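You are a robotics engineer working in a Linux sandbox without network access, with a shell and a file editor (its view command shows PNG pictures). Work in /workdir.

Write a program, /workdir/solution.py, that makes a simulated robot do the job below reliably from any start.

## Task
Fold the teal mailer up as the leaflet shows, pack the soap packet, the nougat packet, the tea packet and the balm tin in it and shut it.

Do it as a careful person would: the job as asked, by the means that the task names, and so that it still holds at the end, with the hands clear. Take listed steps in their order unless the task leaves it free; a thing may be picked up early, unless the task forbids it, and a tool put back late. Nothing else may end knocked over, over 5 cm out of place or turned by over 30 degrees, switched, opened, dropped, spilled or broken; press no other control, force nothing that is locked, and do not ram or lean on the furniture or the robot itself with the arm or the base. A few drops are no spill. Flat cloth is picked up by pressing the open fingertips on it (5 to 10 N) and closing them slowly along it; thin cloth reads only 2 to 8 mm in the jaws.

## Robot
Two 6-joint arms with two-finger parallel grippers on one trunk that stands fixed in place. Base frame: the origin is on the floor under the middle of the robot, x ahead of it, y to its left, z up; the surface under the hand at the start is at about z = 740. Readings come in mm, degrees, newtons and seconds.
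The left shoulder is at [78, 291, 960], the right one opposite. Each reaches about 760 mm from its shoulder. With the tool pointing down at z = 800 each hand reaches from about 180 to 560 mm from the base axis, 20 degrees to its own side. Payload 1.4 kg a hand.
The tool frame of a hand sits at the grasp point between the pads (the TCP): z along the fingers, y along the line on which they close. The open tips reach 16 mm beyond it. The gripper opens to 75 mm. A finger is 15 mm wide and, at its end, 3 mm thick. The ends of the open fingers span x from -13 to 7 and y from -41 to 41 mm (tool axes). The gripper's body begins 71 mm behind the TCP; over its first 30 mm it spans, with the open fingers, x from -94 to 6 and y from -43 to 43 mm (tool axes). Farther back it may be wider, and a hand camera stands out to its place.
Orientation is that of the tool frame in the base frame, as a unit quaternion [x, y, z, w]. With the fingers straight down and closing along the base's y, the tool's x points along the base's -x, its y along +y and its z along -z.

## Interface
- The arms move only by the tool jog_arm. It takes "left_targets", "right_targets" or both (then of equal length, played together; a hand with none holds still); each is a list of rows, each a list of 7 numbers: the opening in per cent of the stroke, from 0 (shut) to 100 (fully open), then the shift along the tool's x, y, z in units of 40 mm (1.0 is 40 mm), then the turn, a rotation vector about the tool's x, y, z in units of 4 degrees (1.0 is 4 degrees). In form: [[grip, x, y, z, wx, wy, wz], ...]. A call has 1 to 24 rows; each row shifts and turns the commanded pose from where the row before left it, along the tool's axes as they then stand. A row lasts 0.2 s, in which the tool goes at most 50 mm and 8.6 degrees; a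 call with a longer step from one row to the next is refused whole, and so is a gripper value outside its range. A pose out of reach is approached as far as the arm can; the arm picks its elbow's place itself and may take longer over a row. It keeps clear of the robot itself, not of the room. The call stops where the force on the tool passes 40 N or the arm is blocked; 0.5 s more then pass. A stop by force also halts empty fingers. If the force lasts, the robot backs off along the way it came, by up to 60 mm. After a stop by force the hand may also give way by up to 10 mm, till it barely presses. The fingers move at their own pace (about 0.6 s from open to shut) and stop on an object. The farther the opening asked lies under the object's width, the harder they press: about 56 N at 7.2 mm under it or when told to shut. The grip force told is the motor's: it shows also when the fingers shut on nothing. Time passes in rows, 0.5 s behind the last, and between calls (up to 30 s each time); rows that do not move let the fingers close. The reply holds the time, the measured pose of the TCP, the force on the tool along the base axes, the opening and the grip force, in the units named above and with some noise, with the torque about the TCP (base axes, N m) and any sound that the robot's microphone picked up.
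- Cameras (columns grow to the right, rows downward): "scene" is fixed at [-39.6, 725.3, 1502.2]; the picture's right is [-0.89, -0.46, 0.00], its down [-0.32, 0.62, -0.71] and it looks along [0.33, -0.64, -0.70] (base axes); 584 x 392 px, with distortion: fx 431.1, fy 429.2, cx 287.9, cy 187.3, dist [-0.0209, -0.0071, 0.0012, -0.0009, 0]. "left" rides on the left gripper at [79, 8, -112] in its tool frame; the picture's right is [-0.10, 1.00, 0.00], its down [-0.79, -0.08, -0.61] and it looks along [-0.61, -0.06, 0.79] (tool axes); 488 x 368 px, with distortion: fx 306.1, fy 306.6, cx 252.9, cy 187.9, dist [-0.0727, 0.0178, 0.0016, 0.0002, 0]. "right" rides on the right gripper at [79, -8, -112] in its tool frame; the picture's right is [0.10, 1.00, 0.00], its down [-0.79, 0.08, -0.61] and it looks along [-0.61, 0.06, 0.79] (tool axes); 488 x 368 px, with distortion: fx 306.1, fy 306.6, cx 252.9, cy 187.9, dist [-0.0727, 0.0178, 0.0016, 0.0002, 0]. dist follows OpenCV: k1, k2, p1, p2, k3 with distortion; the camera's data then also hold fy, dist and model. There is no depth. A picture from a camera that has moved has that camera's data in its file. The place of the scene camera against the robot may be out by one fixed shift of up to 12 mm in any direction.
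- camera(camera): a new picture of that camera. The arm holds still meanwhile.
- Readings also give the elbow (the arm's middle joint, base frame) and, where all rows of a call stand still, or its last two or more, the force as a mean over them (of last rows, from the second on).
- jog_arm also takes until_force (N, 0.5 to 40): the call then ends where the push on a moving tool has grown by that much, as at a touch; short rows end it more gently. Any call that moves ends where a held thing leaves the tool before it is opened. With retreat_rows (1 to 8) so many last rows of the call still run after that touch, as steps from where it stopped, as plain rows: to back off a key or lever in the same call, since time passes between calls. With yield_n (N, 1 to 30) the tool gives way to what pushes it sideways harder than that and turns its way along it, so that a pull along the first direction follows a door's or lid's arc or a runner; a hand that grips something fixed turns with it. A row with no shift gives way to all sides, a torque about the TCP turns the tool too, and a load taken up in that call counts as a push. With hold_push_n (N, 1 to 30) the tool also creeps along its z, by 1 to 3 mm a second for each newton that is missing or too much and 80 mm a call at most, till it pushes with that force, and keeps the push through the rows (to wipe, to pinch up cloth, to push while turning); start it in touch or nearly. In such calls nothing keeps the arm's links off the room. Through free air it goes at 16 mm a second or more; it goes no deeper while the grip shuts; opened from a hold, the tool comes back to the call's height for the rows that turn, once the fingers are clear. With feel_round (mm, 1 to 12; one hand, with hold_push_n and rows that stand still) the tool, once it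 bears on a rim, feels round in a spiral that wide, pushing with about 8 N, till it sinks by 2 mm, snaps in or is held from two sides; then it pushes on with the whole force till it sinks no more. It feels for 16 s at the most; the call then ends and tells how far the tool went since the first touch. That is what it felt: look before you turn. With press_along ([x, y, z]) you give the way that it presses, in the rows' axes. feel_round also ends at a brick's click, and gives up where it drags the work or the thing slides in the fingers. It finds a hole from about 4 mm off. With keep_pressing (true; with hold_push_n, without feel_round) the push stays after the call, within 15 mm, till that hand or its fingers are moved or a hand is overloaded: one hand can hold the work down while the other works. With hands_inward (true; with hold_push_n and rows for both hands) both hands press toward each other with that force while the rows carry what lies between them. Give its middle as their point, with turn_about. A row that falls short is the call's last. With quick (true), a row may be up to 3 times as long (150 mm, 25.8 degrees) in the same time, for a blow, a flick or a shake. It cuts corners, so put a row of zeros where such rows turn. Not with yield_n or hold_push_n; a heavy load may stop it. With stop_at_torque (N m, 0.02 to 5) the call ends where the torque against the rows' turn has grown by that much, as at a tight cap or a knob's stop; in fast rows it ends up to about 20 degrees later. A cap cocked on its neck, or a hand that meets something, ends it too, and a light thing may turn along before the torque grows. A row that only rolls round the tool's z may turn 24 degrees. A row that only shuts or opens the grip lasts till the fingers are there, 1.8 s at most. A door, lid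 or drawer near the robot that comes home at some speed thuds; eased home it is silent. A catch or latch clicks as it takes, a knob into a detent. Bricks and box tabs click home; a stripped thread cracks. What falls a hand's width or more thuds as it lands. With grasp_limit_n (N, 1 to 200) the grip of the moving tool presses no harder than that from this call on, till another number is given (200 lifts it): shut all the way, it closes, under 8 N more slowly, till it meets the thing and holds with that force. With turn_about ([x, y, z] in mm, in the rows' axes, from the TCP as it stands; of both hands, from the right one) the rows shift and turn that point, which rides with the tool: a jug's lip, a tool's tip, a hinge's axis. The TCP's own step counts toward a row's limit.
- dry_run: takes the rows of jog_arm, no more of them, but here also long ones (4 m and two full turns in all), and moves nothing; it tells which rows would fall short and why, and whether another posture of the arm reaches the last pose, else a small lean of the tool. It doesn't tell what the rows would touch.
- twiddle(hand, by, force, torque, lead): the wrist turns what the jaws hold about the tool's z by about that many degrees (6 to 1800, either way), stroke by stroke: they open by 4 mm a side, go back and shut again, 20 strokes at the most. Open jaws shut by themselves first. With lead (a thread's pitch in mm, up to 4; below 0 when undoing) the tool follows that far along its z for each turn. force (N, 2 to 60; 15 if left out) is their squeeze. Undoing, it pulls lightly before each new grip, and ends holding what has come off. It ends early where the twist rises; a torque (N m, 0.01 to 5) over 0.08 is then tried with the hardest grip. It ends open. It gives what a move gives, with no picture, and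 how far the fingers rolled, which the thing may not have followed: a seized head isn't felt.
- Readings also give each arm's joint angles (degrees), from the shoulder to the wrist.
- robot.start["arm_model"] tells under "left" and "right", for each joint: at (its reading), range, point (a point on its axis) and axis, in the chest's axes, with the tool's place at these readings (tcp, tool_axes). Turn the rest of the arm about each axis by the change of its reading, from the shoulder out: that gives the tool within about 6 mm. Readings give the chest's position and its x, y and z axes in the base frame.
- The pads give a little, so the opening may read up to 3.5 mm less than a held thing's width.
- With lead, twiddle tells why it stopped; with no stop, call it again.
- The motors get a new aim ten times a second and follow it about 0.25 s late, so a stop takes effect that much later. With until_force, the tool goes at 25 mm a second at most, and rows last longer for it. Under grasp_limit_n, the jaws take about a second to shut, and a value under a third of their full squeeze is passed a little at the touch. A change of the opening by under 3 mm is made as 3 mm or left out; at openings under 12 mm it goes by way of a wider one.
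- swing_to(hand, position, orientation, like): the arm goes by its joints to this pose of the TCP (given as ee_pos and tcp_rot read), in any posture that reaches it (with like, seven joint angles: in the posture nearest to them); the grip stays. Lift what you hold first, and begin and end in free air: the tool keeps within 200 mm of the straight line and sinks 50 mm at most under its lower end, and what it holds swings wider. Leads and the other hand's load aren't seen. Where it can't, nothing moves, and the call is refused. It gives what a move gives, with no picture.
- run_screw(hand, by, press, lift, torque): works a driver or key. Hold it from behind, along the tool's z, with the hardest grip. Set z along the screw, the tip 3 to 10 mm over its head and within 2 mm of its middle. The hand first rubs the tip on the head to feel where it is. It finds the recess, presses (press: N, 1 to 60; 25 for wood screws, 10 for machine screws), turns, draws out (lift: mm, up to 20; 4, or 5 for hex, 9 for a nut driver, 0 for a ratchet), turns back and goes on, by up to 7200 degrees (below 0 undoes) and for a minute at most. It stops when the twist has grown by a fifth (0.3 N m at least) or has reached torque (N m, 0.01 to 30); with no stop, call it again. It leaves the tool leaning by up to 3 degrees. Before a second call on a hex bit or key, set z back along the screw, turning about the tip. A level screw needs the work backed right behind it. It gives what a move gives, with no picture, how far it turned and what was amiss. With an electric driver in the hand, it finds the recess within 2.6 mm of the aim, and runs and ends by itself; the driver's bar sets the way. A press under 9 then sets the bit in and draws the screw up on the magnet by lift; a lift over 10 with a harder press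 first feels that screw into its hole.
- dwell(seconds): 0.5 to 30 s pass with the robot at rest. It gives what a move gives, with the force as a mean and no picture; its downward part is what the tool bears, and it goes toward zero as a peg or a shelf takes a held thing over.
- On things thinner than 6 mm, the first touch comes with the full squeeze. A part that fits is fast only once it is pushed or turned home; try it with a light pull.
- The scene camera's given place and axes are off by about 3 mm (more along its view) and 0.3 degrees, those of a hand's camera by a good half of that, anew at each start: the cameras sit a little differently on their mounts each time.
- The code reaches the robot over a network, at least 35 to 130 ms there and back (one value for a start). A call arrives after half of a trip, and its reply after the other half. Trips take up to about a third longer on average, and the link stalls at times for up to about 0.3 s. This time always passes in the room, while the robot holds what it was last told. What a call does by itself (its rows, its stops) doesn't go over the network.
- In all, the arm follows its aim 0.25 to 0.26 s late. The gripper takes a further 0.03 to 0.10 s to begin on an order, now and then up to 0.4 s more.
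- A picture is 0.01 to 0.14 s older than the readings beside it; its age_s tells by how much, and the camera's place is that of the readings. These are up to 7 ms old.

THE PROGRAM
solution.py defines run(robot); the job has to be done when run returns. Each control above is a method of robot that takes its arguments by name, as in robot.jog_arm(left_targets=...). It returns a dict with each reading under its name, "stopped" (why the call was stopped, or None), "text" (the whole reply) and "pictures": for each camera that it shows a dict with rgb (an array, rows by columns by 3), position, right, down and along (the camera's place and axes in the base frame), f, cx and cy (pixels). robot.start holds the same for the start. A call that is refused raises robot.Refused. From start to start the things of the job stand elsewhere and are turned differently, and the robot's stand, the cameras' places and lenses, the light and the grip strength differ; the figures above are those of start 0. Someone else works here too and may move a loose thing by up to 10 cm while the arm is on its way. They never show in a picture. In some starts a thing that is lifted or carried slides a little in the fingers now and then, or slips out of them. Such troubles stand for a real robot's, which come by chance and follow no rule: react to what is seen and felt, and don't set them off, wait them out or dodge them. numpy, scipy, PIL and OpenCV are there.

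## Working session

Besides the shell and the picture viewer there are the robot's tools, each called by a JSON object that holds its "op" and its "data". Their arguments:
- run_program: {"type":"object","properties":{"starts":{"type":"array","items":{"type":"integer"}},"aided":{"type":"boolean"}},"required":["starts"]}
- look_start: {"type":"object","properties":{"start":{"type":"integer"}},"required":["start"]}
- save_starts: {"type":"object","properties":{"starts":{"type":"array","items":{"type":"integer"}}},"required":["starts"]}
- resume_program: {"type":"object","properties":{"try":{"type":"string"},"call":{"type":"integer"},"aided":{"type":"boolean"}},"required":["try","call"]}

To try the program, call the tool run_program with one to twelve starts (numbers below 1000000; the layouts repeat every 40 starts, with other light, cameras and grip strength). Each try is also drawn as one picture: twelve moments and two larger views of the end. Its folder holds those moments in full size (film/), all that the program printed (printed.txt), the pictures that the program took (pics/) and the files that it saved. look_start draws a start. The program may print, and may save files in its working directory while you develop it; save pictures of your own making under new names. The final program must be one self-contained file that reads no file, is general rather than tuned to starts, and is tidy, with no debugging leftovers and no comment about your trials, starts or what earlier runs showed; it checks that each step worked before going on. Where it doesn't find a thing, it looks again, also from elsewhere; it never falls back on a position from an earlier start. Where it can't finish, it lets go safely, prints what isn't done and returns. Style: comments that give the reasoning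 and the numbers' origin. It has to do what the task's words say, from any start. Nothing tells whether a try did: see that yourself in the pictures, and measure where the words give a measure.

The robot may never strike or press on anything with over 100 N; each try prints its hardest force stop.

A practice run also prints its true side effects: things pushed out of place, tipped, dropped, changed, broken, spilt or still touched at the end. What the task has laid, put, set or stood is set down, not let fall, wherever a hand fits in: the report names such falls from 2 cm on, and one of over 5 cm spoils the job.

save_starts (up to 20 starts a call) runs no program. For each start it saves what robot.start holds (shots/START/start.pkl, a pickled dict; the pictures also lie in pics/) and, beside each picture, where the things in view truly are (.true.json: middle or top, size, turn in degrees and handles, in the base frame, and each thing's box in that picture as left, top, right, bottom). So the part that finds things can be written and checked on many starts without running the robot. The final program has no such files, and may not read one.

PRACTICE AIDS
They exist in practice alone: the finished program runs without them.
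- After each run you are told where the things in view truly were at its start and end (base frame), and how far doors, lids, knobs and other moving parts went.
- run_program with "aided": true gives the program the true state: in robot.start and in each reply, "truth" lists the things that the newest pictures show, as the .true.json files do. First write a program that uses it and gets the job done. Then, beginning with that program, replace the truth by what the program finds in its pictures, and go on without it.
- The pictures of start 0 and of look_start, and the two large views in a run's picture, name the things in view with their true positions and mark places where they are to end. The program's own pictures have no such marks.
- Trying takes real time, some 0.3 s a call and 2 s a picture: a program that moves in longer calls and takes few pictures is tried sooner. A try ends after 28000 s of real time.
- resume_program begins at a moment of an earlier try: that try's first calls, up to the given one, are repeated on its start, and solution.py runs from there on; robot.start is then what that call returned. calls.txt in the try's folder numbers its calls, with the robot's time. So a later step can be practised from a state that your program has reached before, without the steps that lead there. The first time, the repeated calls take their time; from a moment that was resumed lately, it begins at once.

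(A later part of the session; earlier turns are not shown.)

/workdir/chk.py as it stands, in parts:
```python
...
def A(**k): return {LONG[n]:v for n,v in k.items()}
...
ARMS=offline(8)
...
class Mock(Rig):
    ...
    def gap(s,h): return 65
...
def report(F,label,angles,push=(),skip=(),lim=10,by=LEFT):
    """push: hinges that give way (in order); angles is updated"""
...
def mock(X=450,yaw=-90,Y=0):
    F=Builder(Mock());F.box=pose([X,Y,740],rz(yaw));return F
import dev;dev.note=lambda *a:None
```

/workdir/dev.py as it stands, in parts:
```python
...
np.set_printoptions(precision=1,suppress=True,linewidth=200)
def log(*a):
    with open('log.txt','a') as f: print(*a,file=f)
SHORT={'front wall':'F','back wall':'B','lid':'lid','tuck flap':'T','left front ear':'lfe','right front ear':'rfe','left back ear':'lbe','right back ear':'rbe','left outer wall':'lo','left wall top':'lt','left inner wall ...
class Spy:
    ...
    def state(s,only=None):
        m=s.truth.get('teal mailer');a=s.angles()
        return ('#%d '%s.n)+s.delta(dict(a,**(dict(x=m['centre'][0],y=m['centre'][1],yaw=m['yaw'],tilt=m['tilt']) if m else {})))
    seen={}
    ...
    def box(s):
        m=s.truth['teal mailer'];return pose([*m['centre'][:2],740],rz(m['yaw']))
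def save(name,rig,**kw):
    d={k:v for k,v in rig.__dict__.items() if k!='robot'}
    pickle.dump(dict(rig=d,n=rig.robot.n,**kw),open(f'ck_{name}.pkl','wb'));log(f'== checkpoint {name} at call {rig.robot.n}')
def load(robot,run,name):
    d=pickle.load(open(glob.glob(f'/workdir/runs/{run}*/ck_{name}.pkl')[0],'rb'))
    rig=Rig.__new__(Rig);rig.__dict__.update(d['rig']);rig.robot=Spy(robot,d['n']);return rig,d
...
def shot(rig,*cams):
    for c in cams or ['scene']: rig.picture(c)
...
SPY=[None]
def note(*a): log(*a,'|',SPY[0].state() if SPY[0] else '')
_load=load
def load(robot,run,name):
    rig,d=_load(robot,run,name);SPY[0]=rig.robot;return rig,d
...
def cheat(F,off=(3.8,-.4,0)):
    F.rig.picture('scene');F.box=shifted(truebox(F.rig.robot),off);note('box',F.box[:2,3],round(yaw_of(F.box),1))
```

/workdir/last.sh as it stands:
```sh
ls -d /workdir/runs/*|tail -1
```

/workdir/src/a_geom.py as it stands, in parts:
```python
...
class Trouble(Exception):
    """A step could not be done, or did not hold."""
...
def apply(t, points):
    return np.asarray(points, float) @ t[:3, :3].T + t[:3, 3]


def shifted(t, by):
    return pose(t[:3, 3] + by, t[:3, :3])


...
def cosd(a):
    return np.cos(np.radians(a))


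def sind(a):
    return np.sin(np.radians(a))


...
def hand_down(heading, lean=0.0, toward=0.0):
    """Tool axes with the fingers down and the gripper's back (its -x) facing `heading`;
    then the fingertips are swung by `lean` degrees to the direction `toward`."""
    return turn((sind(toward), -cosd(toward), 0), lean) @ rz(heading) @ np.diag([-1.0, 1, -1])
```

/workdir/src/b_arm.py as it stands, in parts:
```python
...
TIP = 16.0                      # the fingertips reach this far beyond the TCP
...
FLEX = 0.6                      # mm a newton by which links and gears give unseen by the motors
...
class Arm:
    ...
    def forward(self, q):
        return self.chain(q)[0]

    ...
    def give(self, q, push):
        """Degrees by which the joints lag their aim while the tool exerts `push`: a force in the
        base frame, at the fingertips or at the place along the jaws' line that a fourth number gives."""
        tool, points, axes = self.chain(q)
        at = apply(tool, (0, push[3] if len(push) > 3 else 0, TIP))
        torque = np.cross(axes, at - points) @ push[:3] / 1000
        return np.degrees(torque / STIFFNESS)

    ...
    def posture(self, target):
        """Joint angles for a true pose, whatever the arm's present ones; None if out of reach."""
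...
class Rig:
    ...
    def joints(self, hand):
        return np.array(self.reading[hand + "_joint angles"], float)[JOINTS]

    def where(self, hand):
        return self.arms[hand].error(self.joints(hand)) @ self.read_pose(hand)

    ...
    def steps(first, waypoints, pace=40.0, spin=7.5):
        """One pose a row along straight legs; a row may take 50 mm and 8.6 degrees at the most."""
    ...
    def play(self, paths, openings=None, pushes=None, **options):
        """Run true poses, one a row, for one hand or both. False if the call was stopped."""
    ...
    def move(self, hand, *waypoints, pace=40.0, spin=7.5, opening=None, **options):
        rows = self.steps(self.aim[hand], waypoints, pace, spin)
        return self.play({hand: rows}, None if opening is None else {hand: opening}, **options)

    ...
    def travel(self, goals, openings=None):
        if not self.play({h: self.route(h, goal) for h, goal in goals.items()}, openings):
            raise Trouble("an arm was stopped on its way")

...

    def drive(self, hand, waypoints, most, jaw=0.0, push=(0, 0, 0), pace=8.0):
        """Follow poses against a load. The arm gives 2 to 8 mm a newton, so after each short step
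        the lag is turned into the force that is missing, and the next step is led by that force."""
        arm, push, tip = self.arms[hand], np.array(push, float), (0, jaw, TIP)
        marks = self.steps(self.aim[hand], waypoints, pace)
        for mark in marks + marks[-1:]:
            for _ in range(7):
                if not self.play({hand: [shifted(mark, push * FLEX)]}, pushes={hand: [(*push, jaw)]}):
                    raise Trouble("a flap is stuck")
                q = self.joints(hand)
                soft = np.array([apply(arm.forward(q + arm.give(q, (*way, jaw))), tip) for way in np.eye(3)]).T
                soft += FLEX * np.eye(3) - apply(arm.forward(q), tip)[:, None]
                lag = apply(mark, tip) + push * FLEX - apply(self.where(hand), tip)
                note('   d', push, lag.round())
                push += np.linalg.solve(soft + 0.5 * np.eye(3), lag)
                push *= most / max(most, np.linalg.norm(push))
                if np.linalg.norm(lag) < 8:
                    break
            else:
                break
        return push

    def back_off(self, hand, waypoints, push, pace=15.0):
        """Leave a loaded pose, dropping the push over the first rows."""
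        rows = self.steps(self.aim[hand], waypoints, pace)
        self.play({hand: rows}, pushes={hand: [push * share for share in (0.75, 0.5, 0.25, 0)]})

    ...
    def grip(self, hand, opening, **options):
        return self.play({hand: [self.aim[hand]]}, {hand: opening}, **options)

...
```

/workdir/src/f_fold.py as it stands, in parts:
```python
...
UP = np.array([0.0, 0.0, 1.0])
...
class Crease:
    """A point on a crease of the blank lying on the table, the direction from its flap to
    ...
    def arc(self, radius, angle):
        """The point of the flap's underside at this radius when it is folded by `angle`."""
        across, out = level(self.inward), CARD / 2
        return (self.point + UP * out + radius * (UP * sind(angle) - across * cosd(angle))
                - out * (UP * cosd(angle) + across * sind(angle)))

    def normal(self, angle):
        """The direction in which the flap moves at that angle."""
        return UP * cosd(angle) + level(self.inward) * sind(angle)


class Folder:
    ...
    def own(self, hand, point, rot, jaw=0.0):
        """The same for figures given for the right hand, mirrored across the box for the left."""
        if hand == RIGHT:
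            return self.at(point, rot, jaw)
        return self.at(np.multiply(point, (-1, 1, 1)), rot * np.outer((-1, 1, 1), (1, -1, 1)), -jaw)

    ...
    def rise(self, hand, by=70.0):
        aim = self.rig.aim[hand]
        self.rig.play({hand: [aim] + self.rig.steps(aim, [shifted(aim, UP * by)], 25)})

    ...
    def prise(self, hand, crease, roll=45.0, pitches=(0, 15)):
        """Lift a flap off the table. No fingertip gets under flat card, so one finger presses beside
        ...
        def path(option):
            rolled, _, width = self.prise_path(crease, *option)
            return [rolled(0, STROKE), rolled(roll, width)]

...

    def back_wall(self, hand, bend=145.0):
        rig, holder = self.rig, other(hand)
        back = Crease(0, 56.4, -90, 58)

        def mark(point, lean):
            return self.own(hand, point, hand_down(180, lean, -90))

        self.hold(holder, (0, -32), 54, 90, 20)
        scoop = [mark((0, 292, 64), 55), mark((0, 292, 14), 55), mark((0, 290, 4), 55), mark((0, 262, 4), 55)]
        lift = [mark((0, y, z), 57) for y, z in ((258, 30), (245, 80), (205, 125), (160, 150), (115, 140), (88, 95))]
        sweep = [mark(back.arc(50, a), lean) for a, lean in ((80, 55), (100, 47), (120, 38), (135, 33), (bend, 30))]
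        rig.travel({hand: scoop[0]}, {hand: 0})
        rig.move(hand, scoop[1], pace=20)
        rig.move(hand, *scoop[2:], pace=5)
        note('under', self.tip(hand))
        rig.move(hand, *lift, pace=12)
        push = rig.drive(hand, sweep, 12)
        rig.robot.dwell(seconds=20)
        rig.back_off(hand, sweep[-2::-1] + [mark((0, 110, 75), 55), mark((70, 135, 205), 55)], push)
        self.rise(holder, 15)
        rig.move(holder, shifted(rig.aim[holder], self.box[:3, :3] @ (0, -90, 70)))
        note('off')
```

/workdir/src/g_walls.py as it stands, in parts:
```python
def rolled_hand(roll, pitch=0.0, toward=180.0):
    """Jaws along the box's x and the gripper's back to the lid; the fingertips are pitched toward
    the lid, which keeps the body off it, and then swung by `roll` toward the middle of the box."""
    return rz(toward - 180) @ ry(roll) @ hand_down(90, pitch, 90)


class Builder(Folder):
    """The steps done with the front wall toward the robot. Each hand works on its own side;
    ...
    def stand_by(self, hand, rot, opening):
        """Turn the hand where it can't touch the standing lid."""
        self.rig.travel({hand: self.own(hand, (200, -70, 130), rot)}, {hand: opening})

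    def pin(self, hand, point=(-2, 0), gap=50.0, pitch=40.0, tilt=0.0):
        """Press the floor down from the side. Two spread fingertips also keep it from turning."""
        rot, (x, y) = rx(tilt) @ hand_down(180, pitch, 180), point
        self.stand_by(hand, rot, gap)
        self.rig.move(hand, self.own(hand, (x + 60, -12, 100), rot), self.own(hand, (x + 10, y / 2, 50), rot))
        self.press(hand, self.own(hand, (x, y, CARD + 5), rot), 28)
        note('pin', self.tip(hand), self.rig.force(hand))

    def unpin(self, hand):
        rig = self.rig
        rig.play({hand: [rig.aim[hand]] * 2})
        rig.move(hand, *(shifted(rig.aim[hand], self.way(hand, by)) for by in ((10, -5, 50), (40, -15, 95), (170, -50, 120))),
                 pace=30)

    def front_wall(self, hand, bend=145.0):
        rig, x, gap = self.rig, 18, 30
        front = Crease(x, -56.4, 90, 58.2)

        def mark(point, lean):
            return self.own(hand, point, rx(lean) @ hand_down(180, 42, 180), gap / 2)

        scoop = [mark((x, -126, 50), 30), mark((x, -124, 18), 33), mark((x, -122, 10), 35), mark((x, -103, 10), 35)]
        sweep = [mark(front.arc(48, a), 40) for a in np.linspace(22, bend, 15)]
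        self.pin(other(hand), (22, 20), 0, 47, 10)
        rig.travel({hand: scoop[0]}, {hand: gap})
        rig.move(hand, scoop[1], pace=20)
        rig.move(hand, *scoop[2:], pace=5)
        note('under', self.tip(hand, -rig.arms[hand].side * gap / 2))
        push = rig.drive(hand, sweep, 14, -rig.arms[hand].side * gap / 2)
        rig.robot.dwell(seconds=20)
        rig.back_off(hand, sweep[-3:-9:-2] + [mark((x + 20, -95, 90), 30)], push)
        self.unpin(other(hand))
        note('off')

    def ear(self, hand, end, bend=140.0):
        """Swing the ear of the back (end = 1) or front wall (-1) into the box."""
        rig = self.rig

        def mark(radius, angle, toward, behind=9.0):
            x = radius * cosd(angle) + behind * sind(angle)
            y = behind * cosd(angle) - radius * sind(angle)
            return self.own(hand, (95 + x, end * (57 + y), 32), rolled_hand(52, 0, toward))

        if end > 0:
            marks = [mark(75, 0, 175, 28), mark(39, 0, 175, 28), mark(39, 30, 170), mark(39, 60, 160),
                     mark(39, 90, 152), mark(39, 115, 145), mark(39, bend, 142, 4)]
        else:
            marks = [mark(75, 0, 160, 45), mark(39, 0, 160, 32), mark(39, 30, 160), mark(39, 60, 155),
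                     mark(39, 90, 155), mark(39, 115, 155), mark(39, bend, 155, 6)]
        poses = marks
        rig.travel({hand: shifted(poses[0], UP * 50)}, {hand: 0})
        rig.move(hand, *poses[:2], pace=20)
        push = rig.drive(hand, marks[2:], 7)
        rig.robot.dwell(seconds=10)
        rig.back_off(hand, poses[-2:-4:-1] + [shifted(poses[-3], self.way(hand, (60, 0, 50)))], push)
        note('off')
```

{"op": "resume_program", "data": {"try": "038_start8", "call": 85, "aided": true}}

```text
start 8: the program ran to its end; ended at 230 s after 34 calls; force stops 0; side effects: none; picture: runs/039_start8/film.png
truly, at the start (base frame, mm): teal mailer middle [376.0, -87.0, 741.0], turned -10.0 degrees; soap packet middle [225.0, 265.0, 751.0], turned -72.0 degrees; teal mailer inside top [376.0, -83.0, 743.0], turned -10.0 degrees; nougat packet middle [215.0, 170.0, 750.0], turned 69.0 degrees; tea packet middle [242.0, -246.0, 751.0], turned 179.0 degrees; balm tin middle [375.0, -298.0, 751.0], turned 119.0 degrees; teal mailer left lid wing middle [299.0, 100.0, 741.0], turned to 0.0 degrees (shut 90.0, open 0.0); teal mailer lid middle [405.0, 80.0, 741.0], turned to -0.0 degrees (shut 90.0, open 0.0); teal mailer left back ear middle [273.0, 17.0, 741.0], turned to 0.0 degrees (shut 90.0, open 0.0); teal mailer tuck flap middle [419.0, 159.0, 741.0], turned to -0.0 degrees (shut 90.0, open 0.0); teal mailer back wall middle [391.0, -2.0, 741.0], turned to -0.0 degrees (shut 90.0, open 0.0); teal mailer left outer wall middle [250.0, -64.0, 741.0], turned to -0.0 degrees (shut 90.0, open 0.0); teal mailer left front ear middle [243.0, -148.0, 741.0], turned to -0.0 degrees (shut 90.0, open 0.0); teal mailer left wall top middle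 [218.0, -59.0, 741.0], turned to 0.0 degrees (shut 90.0, open 0.0); teal mailer front wall middle [361.0, -171.0, 741.0], turned to 0.0 degrees (shut 90.0, open 0.0); teal mailer left inner wall middle [187.0, -53.0, 741.0], turned to 0.0 degrees (shut 90.0, open 0.0)
truly, at the end (base frame, mm): teal mailer middle [434.0, 2.0, 741.0], turned -89.0 degrees; soap packet middle [225.0, 265.0, 751.0], turned -72.0 degrees; teal mailer inside top [438.0, 2.0, 743.0], turned -89.0 degrees; nougat packet middle [215.0, 170.0, 750.0], turned 69.0 degrees; tea packet middle [242.0, -246.0, 751.0], turned 179.0 degrees; balm tin middle [375.0, -298.0, 751.0], turned 119.0 degrees; teal mailer right inner wall middle [436.0, -190.0, 743.0], turned to -0.0 degrees (shut 90.0, open 0.0); teal mailer right lid wing middle [505.0, -106.0, 855.0], turned to 0.0 degrees (shut 90.0, open 0.0); teal mailer right wall top middle [436.0, -158.0, 742.0], turned to -0.0 degrees (shut 90.0, open 0.0); teal mailer right front ear middle [360.0, -119.0, 762.0], turned to 0.0 degrees (shut 90.0, open 0.0); teal mailer left front ear middle [358.0, 121.0, 762.0], turned to 0.0 degrees (shut 90.0, open 0.0); teal mailer right outer wall middle [436.0, -126.0, 742.0], turned to 0.8 degrees (shut 90.0, open 0.0); teal mailer left inner wall middle [432.0, 193.0, 742.0], turned to -0.0 degrees (shut 90.0, open 0.0); teal mailer right back ear middle [496.0, -118.0, 769.0], turned to -0.6 degrees (shut 90.0, open 0.0); teal mailer left wall top middle [433.0, 161.0, 742.0], turned to -0.1 degrees (shut 90.0, open 0.0); teal mailer left lid wing middle [503.0, 110.0, 855.0], turned to 0.1 degrees (shut 90.0, open 0.0)
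truly, parts that move: teal mailer left lid wing turns from 90 (shut) to 0 (open) degrees: 0 at the start, 0 to 0.1 on the way, 0.1 at the end; teal mailer lid turns from 90 (shut) to 0 (open) degrees: -0 at the start, -0 to 0.5 on the way, 0.5 at the end; teal mailer left back ear turns from 90 (shut) to 0 (open) degrees: 0 at the start, -0.6 to 0 on the way, -0.6 at the end; teal mailer tuck flap turns from 90 (shut) to 0 (open) degrees: -0 at the start, -0 to 10.3 on the way, 10.3 at the end; teal mailer back wall turns from 90 (shut) to 0 (open) degrees: -0 at the start, -0 to 82.9 on the way, 82.9 at the end; teal mailer left outer wall turns from 90 (shut) to 0 (open) degrees: -0 at the start, -0 to 0.2 on the way, 0.1 at the end; teal mailer left front ear turns from 90 (shut) to 0 (open) degrees: -0 at the start, -0 to -0 on the way, 0 at the end; teal mailer left wall top turns from 90 (shut) to 0 (open) degrees: 0 at the start, -0.1 to 0 on the way, -0.1 at the end
```

```bash
cd /workdir; cat $(sh last.sh)/log.txt
```

```text
pin [33.9 15.5 -6.4] [ 0.2  0.3 24.3] | #88 F=22 B=83 x=434 y=2 yaw=-89
under [ -18.6 -102.9   10.8] | #91 
   d [0. 0. 0.] [1. 0. 1.] | #92 
   d [-0.1  0.2  0.3] [ 2. -1.  2.] | #93 
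   d [0.2 0.1 0.4] [ 5. -3.  5.] | #94 F=26
   d [ 0.8 -0.2  0.6] [ 6. -3.  6.] | #95 F=32
   d [ 1.5 -0.5  0.9] [ 5. -3.  5.] | #96 F=33
   d [ 2.1 -0.9  1. ] [ 5. -3.  5.] | #97 F=40
   d [ 2.8 -1.3  1. ] [ 5. -2.  5.] | #98 F=47
   d [ 3.4 -1.4  1.4] [ 8. -2.  5.] | #99 F=53
   d [ 4.6 -1.7  1.3] [ 7. -2.  5.] | #100 F=54
   d [ 5.5 -2.   1.3] [ 4. -2.  3.] | #101 F=59
   d [ 6.1 -2.3  1.3] [-0. -2.  1.] | #102 F=76
   d [ 6.1 -2.5  1.3] [-2. -0. -1.] | #103 F=89
   d [ 5.8 -2.6  1.3] [-23.  12. -28.] | #104 F=51
   d [ 2.7 -0.8  0.3] [-18.   6. -20.] | #105 F=48
   d [ 0.5 -0.3 -0.7] [-3. -1. -1.] | #106 
   d [ 0.2 -0.4 -0.8] [ 3. -1.  2.] | #107 
   d [ 0.7 -0.6 -0.9] [-0. -0. -0.] | #108 
   d [ 0.7 -0.6 -0.9] [ 1. -0.  0.] | #109 
   d [ 0.9 -0.8 -1. ] [ 1. -1.  1.] | #110 
   d [ 1.1 -0.9 -1.2] [-2.  0. -1.] | #111 
   d [ 0.9 -0.9 -1.2] [1. 0. 1.] | #112 
   d [ 0.9 -0.8 -1. ] [ 1. -0.  1.] | #113 
off | #117 
box [437.7   1.2] -89.3 | #119 
== checkpoint front at call 119
wall 71
```

```bash
cd /workdir; grep -n " d \|under\|off" runs/036_start8/log.txt | head -30; cat tr.py | head -30; python -c "
from chk import *
F=mock(438);h=LEFT;arm=ARMS[h]
def C(T,jaw):
    q=arm.posture(T);tip=(0,jaw,TIP)
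    s=np.array([apply(arm.forward(q+arm.give(q,(*w,jaw))),tip) for w in np.eye(3)]).T-apply(arm.forward(q),tip)[:,None]
    w,v=np.linalg.eigh((s+s.T)/2);print(q.round(),w.round(1),(v.T*100).round().tolist())
C(F.own(h,(18,-58,48),rx(40)@hand_down(180,42,180),15),-15)
C(F.own(h,(18,-58,48),rx(50)@hand_down(180,0,180),15),-15)
C(F.own(h,(18,-58,48),rx(20)@hand_down(180,42,180),15),-15)
F=mock(376,-10,-87)
C(F.own(h,(0,58,48),hand_down(180,50,-90)),0)
"
```

```text
2:under [ -1.3 265.4   0.3] | #61 box 375,-91,741 y-10 t0 F=22 T=15
10:off | #74 box 375,-91,741 y-10 t0 F=22 B=83 T=18
19:under [ -50.  -104.4    7.8] | #91 box 434,2,741 y-89 t0 F=22 B=83
29:off | #102 box 451,7,741 y-99 t0 F=36 B=81
import json,pickle,numpy as np
def truth(i):
    out={}
    for c in ['scene','left','right']:
        d=json.load(open(f'shots/{i}/pics/000_{c}.true.json'))
        for t in d['things']: out.setdefault(t['name'],t)
    return out
def start(i): return pickle.load(open(f'shots/{i}/start.pkl','rb'))
[ 40.  25. 144. -45.  79. -59.] [ 0.5  5.9 11.5] [[56.0, -51.0, -65.0], [65.0, 76.0, -3.0], [51.0, -40.0, 76.0]]
[ 60.  36. 117.  -5. 132. -42.] [1.1 5.5 7.8] [[79.0, -9.0, -61.0], [-53.0, -60.0, -60.0], [-31.0, 80.0, -52.0]]
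[ 35.  24. 129. -15.  66. -54.] [ 0.7  5.8 11. ] [[-41.0, 54.0, 73.0], [63.0, 75.0, -20.0], [-66.0, 38.0, -65.0]]
[27. 49. 92. 18. 43. 25.] [1.6 5.8 6.9] [[11.0, -83.0, -54.0], [-73.0, -44.0, 52.0], [-68.0, 34.0, -65.0]]
```

```bash
cd /workdir; sed -n 1,12p runs/036_start8/log.txt | cut -c1-150
```

```text
hold [ -0.  -36.8  -3.1] [-2.3  0.3 20.4] | #58 box 375,-91,741 y-10 t0 F=22 T=15
under [ -1.3 265.4   0.3] | #61 box 375,-91,741 y-10 t0 F=22 T=15
   drive 3.0 N lag 0.9 soft 3.4 [-2.  -1.7 -6.6] [0.1 3.2 0.2] | #64 box 375,-91,741 y-10 t0 F=22 B=80 lid=2 T=18
   drive 3.2 N lag -1.3 soft 2.6 [-0.9  2.5 -5.3] [ 3.3  0.5 -0.2] | #65 box 375,-91,741 y-10 t0 F=22 B=100 T=18
   drive 2.8 N lag 1.9 soft 2.2 [-0.9  1.4 -5.9] [-3.2  4.1  2.5] | #66 box 375,-91,741 y-10 t0 F=22 B=116 T=18
   drive 3.5 N lag 0.7 soft 2.1 [-0.2  4.1 -5. ] [-5.9  5.   3.4] | #67 box 375,-91,741 y-10 t0 F=22 B=132 T=18
   drive 3.7 N lag 6.8 soft 2.3 [-0.7  1.2 -9.1] [-2.7  3.6  5.9] | #68 box 375,-91,741 y-10 t0 F=22 B=136 T=18 lbe=-3 rbe=-3
   drive 6.1 N lag 5.9 soft 2.3 [-0.3  2.4 -8.9] [4.  1.7 4.8] | #69 box 375,-91,741 y-10 t0 F=22 B=139 T=18 lbe=-7 rbe=-7
   drive 8.1 N lag 4.3 soft 2.3 [ 0.3  3.3 -7.6] [-0.5  4.3  7.3] | #70 box 375,-91,741 y-10 t0 F=22 B=141 T=18 lbe=-13 rbe=-13
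off | #74 box 375,-91,741 y-10 t0 F=22 B=83 T=18
box [378.8 -91.2] -9.9 | #76 box 375,-91,741 y-10 t0 B=83 T=18
== checkpoint back at call 76
```

```bash
cd /workdir; python - <<'E'
p='src/b_arm.py';s=open(p).read()
a=s.index('    def drive(');b=s.index('    def back_off(')
s=s[:a]+'''    def drive(self, hand, marks, force, most, jaw=0.0):
        """Go through close (pose, direction) marks against a flap that resists along those directions.
        The arm gives 2 to 11 mm a newton, so each step is led by the force that the last lag showed."""
        arm, tip = self.arms[hand], (0, jaw, TIP)
        for mark, way in list(marks) + [marks[-1]]:
            for _ in range(5):
                push, target = force * way, shifted(mark, way * force * FLEX)
                if not self.play({hand: self.steps(self.aim[hand], [target], 12)}, pushes={hand: [(*push, jaw)]}):
                    raise Trouble("a flap is stuck")
                q = self.joints(hand)
                soft = apply(arm.forward(q + arm.give(q, (*way, jaw))), tip) - apply(arm.forward(q), tip) + FLEX * way
                lag = apply(target, tip) - apply(self.where(hand), tip)
                note('   d %.1f' % force, lag.round())
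                force = float(np.clip(force + lag @ soft / (soft @ soft + 2), 0, most))
                if lag @ way < 6:
                    break
            else:
                break
        return push

'''+s[b:]
open(p,'w').write(s)
p='src/g_walls.py';s=open(p).read()
s=s.replace('''[mark(front.arc(48, a), 40) for a in np.linspace(22, bend, 15)]''','''[(mark(front.arc(47, a), 40), self.way(hand, front.normal(a))) for a in np.linspace(24, bend, 15)]''')
s=s.replace("rig.drive(hand, sweep, 14, -rig","rig.drive(hand, sweep, 1.5, 10, -rig").replace("sweep[-3:-9:-2] +","[p for p, _ in sweep[-3:-9:-2]] +")
open(p,'w').write(s)
E
```

```text
(no output)
```

{"op": "resume_program", "data": {"try": "039_start8", "call": 85, "aided": true}}

```text
start 8: the program ran to its end; ended at 228 s after 31 calls; force stops 0; side effects: none; picture: runs/040_start8/film.png
truly, at the start (base frame, mm): teal mailer middle [376.0, -87.0, 741.0], turned -10.0 degrees; soap packet middle [225.0, 265.0, 751.0], turned -72.0 degrees; teal mailer inside top [376.0, -83.0, 743.0], turned -10.0 degrees; nougat packet middle [215.0, 170.0, 750.0], turned 69.0 degrees; tea packet middle [242.0, -246.0, 751.0], turned 179.0 degrees; balm tin middle [375.0, -298.0, 751.0], turned 119.0 degrees; teal mailer left lid wing middle [299.0, 100.0, 741.0], turned to 0.0 degrees (shut 90.0, open 0.0); teal mailer lid middle [405.0, 80.0, 741.0], turned to -0.0 degrees (shut 90.0, open 0.0); teal mailer left back ear middle [273.0, 17.0, 741.0], turned to 0.0 degrees (shut 90.0, open 0.0); teal mailer tuck flap middle [419.0, 159.0, 741.0], turned to -0.0 degrees (shut 90.0, open 0.0); teal mailer back wall middle [391.0, -2.0, 741.0], turned to -0.0 degrees (shut 90.0, open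 0.0); teal mailer left outer wall middle [250.0, -64.0, 741.0], turned to -0.0 degrees (shut 90.0, open 0.0); teal mailer left front ear middle [243.0, -148.0, 741.0], turned to -0.0 degrees (shut 90.0, open 0.0); teal mailer left wall top middle [218.0, -59.0, 741.0], turned to 0.0 degrees (shut 90.0, open 0.0); teal mailer front wall middle [361.0, -171.0, 741.0], turned to 0.0 degrees (shut 90.0, open 0.0); teal mailer left inner wall middle [187.0, -53.0, 741.0], turned to 0.0 degrees (shut 90.0, open 0.0)
truly, at the end (base frame, mm): teal mailer middle [435.0, 2.0, 741.0], turned -90.0 degrees; soap packet middle [225.0, 265.0, 751.0], turned -72.0 degrees; teal mailer inside top [439.0, 2.0, 743.0], turned -90.0 degrees; nougat packet middle [215.0, 170.0, 750.0], turned 69.0 degrees; tea packet middle [242.0, -246.0, 751.0], turned 179.0 degrees; balm tin middle [375.0, -298.0, 751.0], turned 119.0 degrees; teal mailer right front ear middle [374.0, -118.0, 769.0], turned to -6.6 degrees (shut 90.0, open 0.0); teal mailer right inner wall middle [436.0, -190.0, 742.0], turned to -0.0 degrees (shut 90.0, open 0.0); teal mailer right lid wing middle [506.0, -106.0, 854.0], turned to 0.0 degrees (shut 90.0, open 0.0); teal mailer right wall top middle [436.0, -158.0, 742.0], turned to -0.0 degrees (shut 90.0, open 0.0); teal mailer left front ear middle [373.0, 121.0, 769.0], turned to -6.6 degrees (shut 90.0, open 0.0); teal mailer right outer wall middle [436.0, -126.0, 742.0], turned to 0.0 degrees (shut 90.0, open 0.0); teal mailer left inner wall middle [434.0, 193.0, 742.0], turned to -0.0 degrees (shut 90.0, open 0.0); teal mailer right back ear middle [496.0, -118.0, 769.0], turned to -0.6 degrees (shut 90.0, open 0.0); teal mailer left wall top middle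 [434.0, 162.0, 742.0], turned to -0.1 degrees (shut 90.0, open 0.0); teal mailer left outer wall middle [434.0, 129.0, 742.0], turned to 0.0 degrees (shut 90.0, open 0.0)
truly, parts that move: teal mailer left lid wing turns from 90 (shut) to 0 (open) degrees: 0 at the start, 0 to 0.1 on the way, 0.1 at the end; teal mailer lid turns from 90 (shut) to 0 (open) degrees: -0 at the start, -0 to 0.5 on the way, 0.5 at the end; teal mailer left back ear turns from 90 (shut) to 0 (open) degrees: 0 at the start, -0.6 to 0 on the way, -0.6 at the end; teal mailer tuck flap turns from 90 (shut) to 0 (open) degrees: -0 at the start, -0 to 10.3 on the way, 10.3 at the end; teal mailer back wall turns from 90 (shut) to 0 (open) degrees: -0 at the start, -0 to 82.9 on the way, 82.5 at the end; teal mailer left outer wall turns from 90 (shut) to 0 (open) degrees: -0 at the start, -0 to 0.2 on the way, 0 at the end; teal mailer left front ear turns from 90 (shut) to 0 (open) degrees: -0 at the start, -17.8 to -0 on the way, -6.6 at the end; teal mailer left wall top turns from 90 (shut) to 0 (open) degrees: 0 at the start, -0.1 to 0 on the way, -0.1 at the end
```

```bash
cd /workdir; cat $(sh last.sh)/log.txt
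```

```text
pin [33.7 12.3 -6.3] [-1.4 -0.5 24.8] | #88 F=22 B=83 x=434 y=2 yaw=-89
under [ -18.3 -103.1   10.8] | #91 
   d 1.5 [-2.  1. -1.] | #92 F=29
   d 1.3 [ 2. -0.  4.] | #93 
   d 1.7 [ 4. -1.  3.] | #94 F=37
   d 2.2 [ 5. -1.  4.] | #95 F=42
   d 2.8 [ 4. -1.  3.] | #96 
   d 3.4 [ 5. -2.  3.] | #97 F=50
   d 3.9 [ 8. -2.  6.] | #98 F=53
   d 4.9 [ 7. -2.  5.] | #99 F=55
   d 5.7 [ 3. -2.  3.] | #100 F=62
   d 6.2 [-2. -3.  1.] | #101 F=78
   d 6.1 [-1. -3.  1.] | #102 F=87
   d 6.1 [-1. -3.  1.] | #103 F=98
   d 6.0 [-1. -3.  1.] | #104 F=107
   d 5.9 [-3. -3.  0.] | #105 F=118
   d 5.3 [-1. -4.  1.] | #106 F=126
   d 4.8 [-1. -3.  1.] | #107 F=134
   d 4.1 [ 3. -3. -1.] | #108 F=138 lfe=-5 rfe=-5
   d 4.0 [ 5. -3. -4.] | #109 F=142 lfe=-15 rfe=-15
   d 4.2 [ 5. -3. -4.] | #110 lfe=-16 rfe=-16
off | #114 F=85 lfe=-7 rfe=-7
box [438.5   1.3] -89.8 | #116 
== checkpoint front at call 116
wall 72
```

```bash
cd /workdir; python - <<'E'
p='src/g_walls.py';s=open(p).read()
a=s.index('    def ear(')
s=s[:a]+'''    def ear(self, hand, end, bend=140.0):
        """Swing the ear of the back (end = 1) or front wall (-1) into the box."""
        rig = self.rig

        def mark(radius, angle, behind):
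            x = radius * cosd(angle) + behind * sind(angle)
            y = behind * cosd(angle) - radius * sind(angle)
            toward = np.interp(angle, (0, 90, 140), (175, 152, 142) if end > 0 else (160, 155, 155))
            return self.own(hand, (95 + x, end * (57 + y), 32), rolled_hand(52, 0, toward))

        start = [mark(75, 0, 28 if end > 0 else 45), mark(39, 0, 30)]
        sweep = [(mark(39, a, np.interp(a, (100, 140), (9, 5))), self.way(hand, (-sind(a), -end * cosd(a), 0)))
                 for a in np.linspace(0, bend, 11)]
        rig.travel({hand: shifted(start[0], UP * 50)}, {hand: 0})
        rig.move(hand, *start, pace=20)
        push = rig.drive(hand, sweep, 0.5, 5)
        rig.robot.dwell(seconds=10)
        rig.back_off(hand, [p for p, _ in sweep[-3:-7:-2]] + [shifted(sweep[-5][0], self.way(hand, (60, 0, 50)))], push)
        note('off')
'''
s=s.replace("gap=50.0, pitch=40.0, tilt=0.0):","gap=50.0, pitch=40.0, tilt=0.0, heading=168.0):").replace("rx(tilt) @ hand_down(180, pitch, 180), point","rx(tilt) @ hand_down(heading, pitch, heading), point").replace("(22, 20), 0, 47, 10)","(22, 20), 0, 47, 10, 180)").replace("def front_wall(self, hand, bend=145.0)","def front_wall(self, hand, bend=140.0)")
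open(p,'w').write(s)
p='src/f_fold.py';s=open(p).read()
a=s.index('        sweep = [mark(back');b=s.index("        rig.travel({hand: scoop[0]}")
s=s[:a]+'''        sweep = [(mark(back.arc(50, a), np.interp(a, (80, 120, 145), (55, 38, 30))), self.way(hand, back.normal(a)))
                 for a in np.linspace(80, bend, 7)]
'''+s[b:]
s=s.replace("rig.drive(hand, sweep, 12)","rig.drive(hand, sweep, 3, 8)").replace("sweep[-2::-1]","[p for p, _ in sweep[-3::-2]]").replace("def back_wall(self, hand, bend=145.0)","def back_wall(self, hand, bend=142.0)")
open(p,'w').write(s)
E
cat > t2.py <<'E'
from chk import *
F=mock(438);a=A(B=83,F=85,T=10)
F.stand_by(LEFT,rolled_hand(52,0,160),0);F.rig.rec=[];F.pin(RIGHT);report(F,'pin',a)
F.ear(LEFT,1);s=report(F,'lbe',a,['lbe']);a.update(A(lbe=80))
F.ear(LEFT,-1);s2=report(F,'lfe',a,['lfe']);a.update(A(lfe=80))
F.stand_by(LEFT,hand_down(168,40,168),50);F.unpin(RIGHT);F.pin(LEFT);report(F,'swap',a)
F.ear(RIGHT,1);s=report(F,'rbe',a,['rbe'],by=RIGHT);a.update(A(rbe=80))
F.ear(RIGHT,-1);s2=report(F,'rfe',a,['rfe'],by=RIGHT)
E
python t2.py
```

```text
pin: n=31 m=10 arm=(166, 'f-', 'g+', 21) R.F:fin=0@23 R.rfe:cam=4@23
lbe: n=39 m=34 arm=(115, 'cam', 'wrist', 27) lbe->138 R.F:fin=0@0 R.rfe:cam=4@0
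lfe: n=32 m=33 arm=(101, 'f-', 'back', 20) lfe->145 R.F:fin=0@0 R.rfe:cam=4@0 L.lbe:fin=8@18 L.F:fin=8@20
swap: n=45 m=41 arm=(129, 'g-', 'g+', 35) R.F:fin=0@16 R.rfe:cam=4@16 L.F:fin=0@37
rbe: n=42 m=34 arm=(115, 'wrist', 'cam', 30) rbe->138 L.F:fin=0@0
rfe: n=32 m=33 arm=(101, 'back', 'f+', 20) rfe->145 L.F:fin=0@0 R.rbe:fin=8@18 R.F:fin=8@20
```

```bash
cd /workdir; cat > t3.py <<'E'
from chk import *
for args in [((-2,2),44,40,0,177),((5,2),44,44,0,178),((10,0),40,45,0,180),((10,0),50,45,0,180)]:
    F=mock(438);a=A(B=83,F=85,T=10)
    F.pin(RIGHT,*args);report(F,str(args),a,lim=14)
E
python t3.py
```

```text
((-2, 2), 44, 40, 0, 177): n=32 m=10 arm=(374, 'g-', 'g+', 20) R.T:wrist=13@21 R.F:fin=9@25 R.lid:fin=13@24 R.B:fin=13@25
((5, 2), 44, 44, 0, 178): n=32 m=9 arm=(387, 'g-', 'g+', 20) R.T:wrist=13@21 R.lid:fin=12@23 R.F:fin=9@25 R.B:fin=11@25
((10, 0), 40, 45, 0, 180): n=33 m=9 arm=(395, 'g-', 'g+', 21) R.T:wrist=12@22 R.F:fin=11@26 R.B:fin=13@26 R.lid:wrist=13@26
((10, 0), 50, 45, 0, 180): n=33 m=9 arm=(394, 'g-', 'g+', 21) R.lid:fin=9@24 R.T:wrist=12@22 R.F:fin=6@26 R.B:fin=8@26 R.lid:wrist=13@26
```

```bash
cd /workdir; sed -i 's/point=(-2, 0), gap=50.0, pitch=40.0, tilt=0.0, heading=168.0/point=(0, 1), gap=44.0, pitch=42.0, tilt=0.0, heading=178.0/' src/g_walls.py
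cat > solution.py <<'E'
import sys; sys.path.insert(0,'/workdir')
from dev import *
@guarded
def run(robot):
    rig,d=load(robot,'040','front');spy=rig.robot;F=Builder(rig);F.box=d['B']
    F.pin(RIGHT);F.ear(LEFT,1);F.ear(LEFT,-1)
    F.stand_by(LEFT,hand_down(178,42,178),44);F.unpin(RIGHT);F.stand_by(RIGHT,rolled_hand(52,0,160),0);cheat(F);save('ears1',rig,B=F.box)
    F.pin(LEFT);F.ear(RIGHT,1);F.ear(RIGHT,-1)
    F.stand_by(RIGHT,rolled_hand(0,25),75);cheat(F);shot(rig,RIGHT);save('ears',rig,B=F.box)
E
sed -i "s/^                note('   d %.1f' % force, lag.round())/                note('d%.1f' % force, *lag.round().astype(int), end=' ')/" src/b_arm.py
python - <<'E'
s=open('/workdir/dev.py').read()
s=s.replace("def log(*a):\n    with open('log.txt','a') as f: print(*a,file=f)","def log(*a,**k):\n    with open('log.txt','a') as f: print(*a,file=f,**k)")
s=s.replace("def note(*a): log(*a,'|',SPY[0].state() if SPY[0] else '')","def note(*a,end=None): log(*a,'|',SPY[0].state(end) if SPY[0] else '',end=';  ' if end else None)")
s=s.replace("return ('#%d '%s.n)+s.delta","return ('' if only else '#%d '%s.n)+s.delta")
open('/workdir/dev.py','w').write(s)
s=open('/workdir/chk.py').read().replace("dev.note=lambda *a:None","dev.note=lambda *a,**k:None");open('/workdir/chk.py','w').write(s)
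E
```

```text
(no output)
```

{"op": "resume_program", "data": {"try": "040_start8", "call": 116, "aided": true}}

```text
start 8: the program ran to its end; ended at 359 s after 78 calls; force stops 0; side effects: welcome mailer is still touched; picture: runs/041_start8/film.png
truly, at the start (base frame, mm): teal mailer middle [376.0, -87.0, 741.0], turned -10.0 degrees; soap packet middle [225.0, 265.0, 751.0], turned -72.0 degrees; teal mailer inside top [376.0, -83.0, 743.0], turned -10.0 degrees; nougat packet middle [215.0, 170.0, 750.0], turned 69.0 degrees; tea packet middle [242.0, -246.0, 751.0], turned 179.0 degrees; balm tin middle [375.0, -298.0, 751.0], turned 119.0 degrees; teal mailer left lid wing middle [299.0, 100.0, 741.0], turned to 0.0 degrees (shut 90.0, open 0.0); teal mailer lid middle [405.0, 80.0, 741.0], turned to -0.0 degrees (shut 90.0, open 0.0); teal mailer left back ear middle [273.0, 17.0, 741.0], turned to 0.0 degrees (shut 90.0, open 0.0); teal mailer tuck flap middle [419.0, 159.0, 741.0], turned to -0.0 degrees (shut 90.0, open 0.0); teal mailer back wall middle [391.0, -2.0, 741.0], turned to -0.0 degrees (shut 90.0, open 0.0); teal mailer left outer wall middle [250.0, -64.0, 741.0], turned to -0.0 degrees (shut 90.0, open 0.0); teal mailer left front ear middle [243.0, -148.0, 741.0], turned to -0.0 degrees (shut 90.0, open 0.0); teal mailer left wall top middle [218.0, -59.0, 741.0], turned to 0.0 degrees (shut 90.0, open 0.0); teal mailer front wall middle [361.0, -171.0, 741.0], turned to 0.0 degrees (shut 90.0, open 0.0); teal mailer left inner wall middle [187.0, -53.0, 741.0], turned to 0.0 degrees (shut 90.0, open 0.0)
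truly, at the end (base frame, mm): teal mailer middle [435.0, 2.0, 741.0], turned -90.0 degrees; soap packet middle [225.0, 265.0, 751.0], turned -72.0 degrees; teal mailer inside top [439.0, 2.0, 743.0], turned -90.0 degrees; nougat packet middle [215.0, 170.0, 750.0], turned 69.0 degrees; tea packet middle [242.0, -246.0, 751.0], turned 179.0 degrees; balm tin middle [375.0, -298.0, 751.0], turned 119.0 degrees; teal mailer front wall middle [371.0, 1.0, 769.0], turned to 75.2 degrees (shut 90.0, open 0.0); teal mailer back wall middle [499.0, 2.0, 770.0], turned to 75.7 degrees (shut 90.0, open 0.0); teal mailer left front ear middle [395.0, 100.0, 775.0], turned to 81.6 degrees (shut 90.0, open 0.0); teal mailer left back ear middle [474.0, 103.0, 774.0], turned to 74.7 degrees (shut 90.0, open 0.0); teal mailer left outer wall middle [434.0, 129.0, 741.0], turned to 0.0 degrees (shut 90.0, open 0.0); teal mailer right front ear middle [396.0, -96.0, 775.0], turned to 83.4 degrees (shut 90.0, open 0.0); teal mailer right back ear middle [476.0, -100.0, 774.0], turned to 73.0 degrees (shut 90.0, open 0.0); teal mailer lid middle [520.0, 2.0, 851.0], turned to -0.4 degrees (shut 90.0, open 0.0); teal mailer right outer wall middle [436.0, -126.0, 742.0], turned to 0.0 degrees (shut 90.0, open 0.0); teal mailer left wall top middle [434.0, 162.0, 742.0], turned to 0.0 degrees (shut 90.0, open 0.0)
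truly, parts that move: teal mailer left lid wing turns from 90 (shut) to 0 (open) degrees: 0 at the start, 0 to 0.1 on the way, 0.1 at the end; teal mailer lid turns from 90 (shut) to 0 (open) degrees: -0 at the start, -0.4 to 0.5 on the way, -0.4 at the end; teal mailer left back ear turns from 90 (shut) to 0 (open) degrees: 0 at the start, -0.6 to 127.3 on the way, 74.7 at the end; teal mailer tuck flap turns from 90 (shut) to 0 (open) degrees: -0 at the start, -0 to 10.3 on the way, 10.3 at the end; teal mailer back wall turns from 90 (shut) to 0 (open) degrees: -0 at the start, -0 to 82.9 on the way, 75.7 at the end; teal mailer left outer wall turns from 90 (shut) to 0 (open) degrees: -0 at the start, -0 to 0.2 on the way, 0 at the end; teal mailer left front ear turns from 90 (shut) to 0 (open) degrees: -0 at the start, -17.8 to 137.4 on the way, 81.6 at the end; teal mailer left wall top turns from 90 (shut) to 0 (open) degrees: 0 at the start, -0.1 to 0 on the way, 0 at the end
```

```bash
cd /workdir; cat $(sh last.sh)/log.txt
```

```text
pin [ 7.7 -5.9 -2.5] [ 1.3  0.2 26.2] | #119 F=85 B=78 lfe=-7 rfe=-7 x=435 y=2 yaw=-90
d0.5 1 0 2 | lbe=10;  d0.4 -4 0 0 | lbe=18;  d0.9 -1 1 1 | lbe=32;  d1.0 0 0 1 | lbe=44;  d1.1 1 0 3 | lbe=56;  d1.0 1 1 2 | lbe=69;  d0.9 1 1 3 | lbe=80;  d0.9 0 0 2 | lbe=90;  d1.1 -1 -1 1 | lbe=102;  d1.4 -3 -1 -1 | lbe=116;  d1.0 -3 -2 -3 | B=75 lbe=127;  d0.5 -2 -3 -1 | ;  off | #135 lbe=75
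d0.5 -3 -2 -1 | lfe=8;  d0.1 0 2 0 | F=89 lfe=12;  d0.2 3 0 1 | F=94 lfe=16;  d0.7 2 -1 1 | lfe=29;  d1.2 4 1 1 | lfe=42;  d1.7 2 2 -2 | lfe=60;  d1.3 3 0 0 | F=92 lfe=70;  d1.3 3 0 0 | F=86 lfe=90;  d1.1 1 -1 -1 | F=82 lfe=106;  d1.0 1 -1 0 | F=79 lfe=122;  d0.9 1 -1 1 | F=76 lfe=137;  d0.8 1 -1 1 | ;  off | #151 lfe=82
box [438.5   1.3] -89.8 | #156 
== checkpoint ears1 at call 156
pin [-10.1  -7.3  -5.8] [ 0.6 -1.  26.7] | #159 
d0.5 -1 0 3 | B=79 rbe=10;  d0.6 -3 -1 1 | rbe=20;  d1.0 -3 -1 1 | rbe=33;  d1.3 0 -2 3 | rbe=48;  d1.2 0 -1 3 | rbe=60;  d1.1 3 0 3 | rbe=68;  d0.8 3 1 4 | B=76 rbe=76;  d0.9 2 0 4 | rbe=88;  d1.4 0 -2 1 | rbe=103;  d1.2 -1 -1 0 | rbe=115;  d1.0 -4 1 -3 | rbe=127;  d0.2 -2 2 -1 | rbe=125;  off | #175 rbe=73
d0.5 -3 -1 -4 | F=83 rfe=6;  d0.1 1 -2 -3 | F=87 rfe=10;  d0.1 5 -2 -2 | F=92 rfe=13;  d0.7 5 -2 0 | rfe=24;  d1.4 5 -2 -2 | rfe=39;  d1.8 5 -2 -2 | rfe=55;  d1.6 5 -1 -1 | rfe=69;  d1.2 5 2 2 | F=88 rfe=86;  d1.1 1 0 -2 | F=81 rfe=107;  d0.9 -1 0 -2 | F=78 rfe=123;  d1.0 1 0 1 | F=75 rfe=140;  d0.8 2 0 1 | ;  off | #191 rfe=83
box [438.4   1.2] -89.7 | #193 
== checkpoint ears at call 194
wall 181
```

```bash
cd /workdir; cat >> src/g_walls.py <<'E'

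    def prise_side(self, hand):
        side = 1 if hand == RIGHT else -1
        return self.prise(hand, Crease(163 * side, -10, 90 + 90 * side, 55.8), pitches=(25,))

    def side_wall(self, hand):
        """Raise the outer wall, roll the inner wall over the ears and pinch the two together."""
        rig = self.rig

        def go(keys, pace):
            """Keys: where the outer fingertip is (x, z), the opening and the hand's roll."""
            keys = np.array(keys, float)
            rows = [keys[0]]
            for a, b in zip(keys, keys[1:]):
                count = int(np.ceil(np.abs(b - a).max() / pace))
                rows += [a + (b - a) * (i + 1) / count for i in range(count)]
            rig.play({hand: [mark(*row) for row in rows]}, {hand: [row[2] for row in rows]})
            note('   ', keys[-1], self.tip(hand, -rig.arms[hand].side * rig.gap(hand) / 2).round(), rig.gap(hand))

        def mark(x, z, gap, roll):
            return self.own(hand, (x, 0, z), rolled_hand(roll, 26), gap / 2)

        rig.travel({hand: mark(236, 50, 0, 54)}, {hand: 0})
        go([(236, 50, 0, 54), (234, 14, 0, 54)], 15)
        go([(234, 14, 0, 54), (230, 5, 0, 54), (206, 5, 0, 54)], 5)
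        go([(206, 5, 0, 54), (186, 16, 0, 54), (166, 30, 0, 54)], 6)
        go([(166, 30, 0, 54), (146, 46, 0, 54), (124, 59, 0, 54)], 6)
        go([(124, 59, 0, 54), (96, 64, 0, 54)], 6)
        rig.robot.dwell(seconds=10)
        go([(96, 64, 0, 54), (99, 54, 25, 54)], 4)
        go([(99, 54, 25, 54), (99, 45, 48, 52)], 4)
        go([(99, 45, 48, 52), (99, 42, 46, 25)], 4)
        go([(99, 42, 46, 25), (100, 38, 42, 0)], 4)
        go([(100, 38, 42, 0), (100, 24, 32, 0)], 4)
        go([(100, 24, 32, 0), (100, 22, 12, 0)], 3)
        rig.grip(hand, 0)
        note('pinched', rig.gap(hand))
        rig.grip(hand, 30)
        self.rise(hand, 60)
        note('off')
E
cat > t2.py <<'E'
from chk import *
print(rolled_hand(0,26).round(2))
F=mock(438);a=A(B=78,F=78,T=10,lbe=75,lfe=82,rbe=75,rfe=82,li=22,ri=22)
F.stand_by(RIGHT,rolled_hand(52,0,160),0);F.pin(LEFT);report(F,'pin',a)
F.side_wall(RIGHT);s=report(F,'side',a,skip=['ro','rt','ri']);a.update(A(ro=90,rt=90,ri=90,rbe=90,rfe=90,B=83,F=83))
F.stand_by(RIGHT,hand_down(178,42,178),44);F.unpin(LEFT);F.pin(RIGHT);report(F,'swap',a)
F.side_wall(LEFT);s=report(F,'side',a,skip=['lo','lt','li'])
F=mock(438);a=A(B=83,F=22,T=10)
F.prise_side(LEFT);report(F,'prise',a,skip=['lo','lt','li'])
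E
python t2.py
```

```text
[[-0.  -1.   0. ]
 [-0.9  0.   0.4]
 [-0.4  0.  -0.9]]
pin: n=41 m=9 arm=(178, 'g-', 'f+', 31)
side: n=91 m=34 arm=(98, 'wrist', 'rail', 84) R.rfe:tip=0@75 R.rfe:fin=0@68 R.rbe:tip=1@85 R.rbe:fin=0@85
swap: n=47 m=33 arm=(121, 'wrist', 'f+', 0)
side: n=101 m=34 arm=(98, 'rail', 'wrist', 94) L.lfe:tip=0@65 L.lfe:fin=0@69 L.lbe:tip=0@95 L.lbe:fin=0@95
prise: n=63 m=13 arm=(354, 'wrist', 'g+', 57)
```

```bash
cd /workdir; grep -n "def prise_side\|def side_wall" src/g_walls.py; cat > solution.py <<'E'
import sys; sys.path.insert(0,'/workdir')
from dev import *
@guarded
def run(robot):
    rig,d=load(robot,'036','turned');spy=rig.robot;F=Builder(rig);F.box=d['B']
    F.prise_side(LEFT);F.stand_by(LEFT,hand_down(180),50);cheat(F)
    F.stand_by(RIGHT,rolled_hand(0,25),75);F.prise_side(RIGHT);F.stand_by(RIGHT,hand_down(180,47,180),0);cheat(F);save('prised',rig,B=F.box)
    F.front_wall(LEFT)
    F.stand_by(LEFT,rolled_hand(52,0,160),0);cheat(F);save('front',rig,B=F.box)
    F.pin(RIGHT);F.ear(LEFT,1);F.ear(LEFT,-1)
    F.stand_by(LEFT,hand_down(178,42,178),44);F.unpin(RIGHT);F.stand_by(RIGHT,rolled_hand(52,0,160),0)
    F.pin(LEFT);F.ear(RIGHT,1);F.ear(RIGHT,-1)
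    F.stand_by(RIGHT,rolled_hand(54,26),0);cheat(F);save('ears',rig,B=F.box)
    F.side_wall(RIGHT)
    F.stand_by(RIGHT,hand_down(178,42,178),44);cheat(F);shot(rig,RIGHT);save('side1',rig,B=F.box)
E
sed -i "s/^                note('d%.1f' % force, .*$/                if DEBUG: note('d%.1f' % force, *lag.round().astype(int), end=' ')/" src/b_arm.py; echo "DEBUG=False" >> dev.py; sed -i 's/        rig.robot.dwell(seconds=\(..\))$/        note("held"); rig.robot.dwell(seconds=\1)/' src/g_walls.py
```

```text
89:    def prise_side(self, hand):
93:    def side_wall(self, hand):
```

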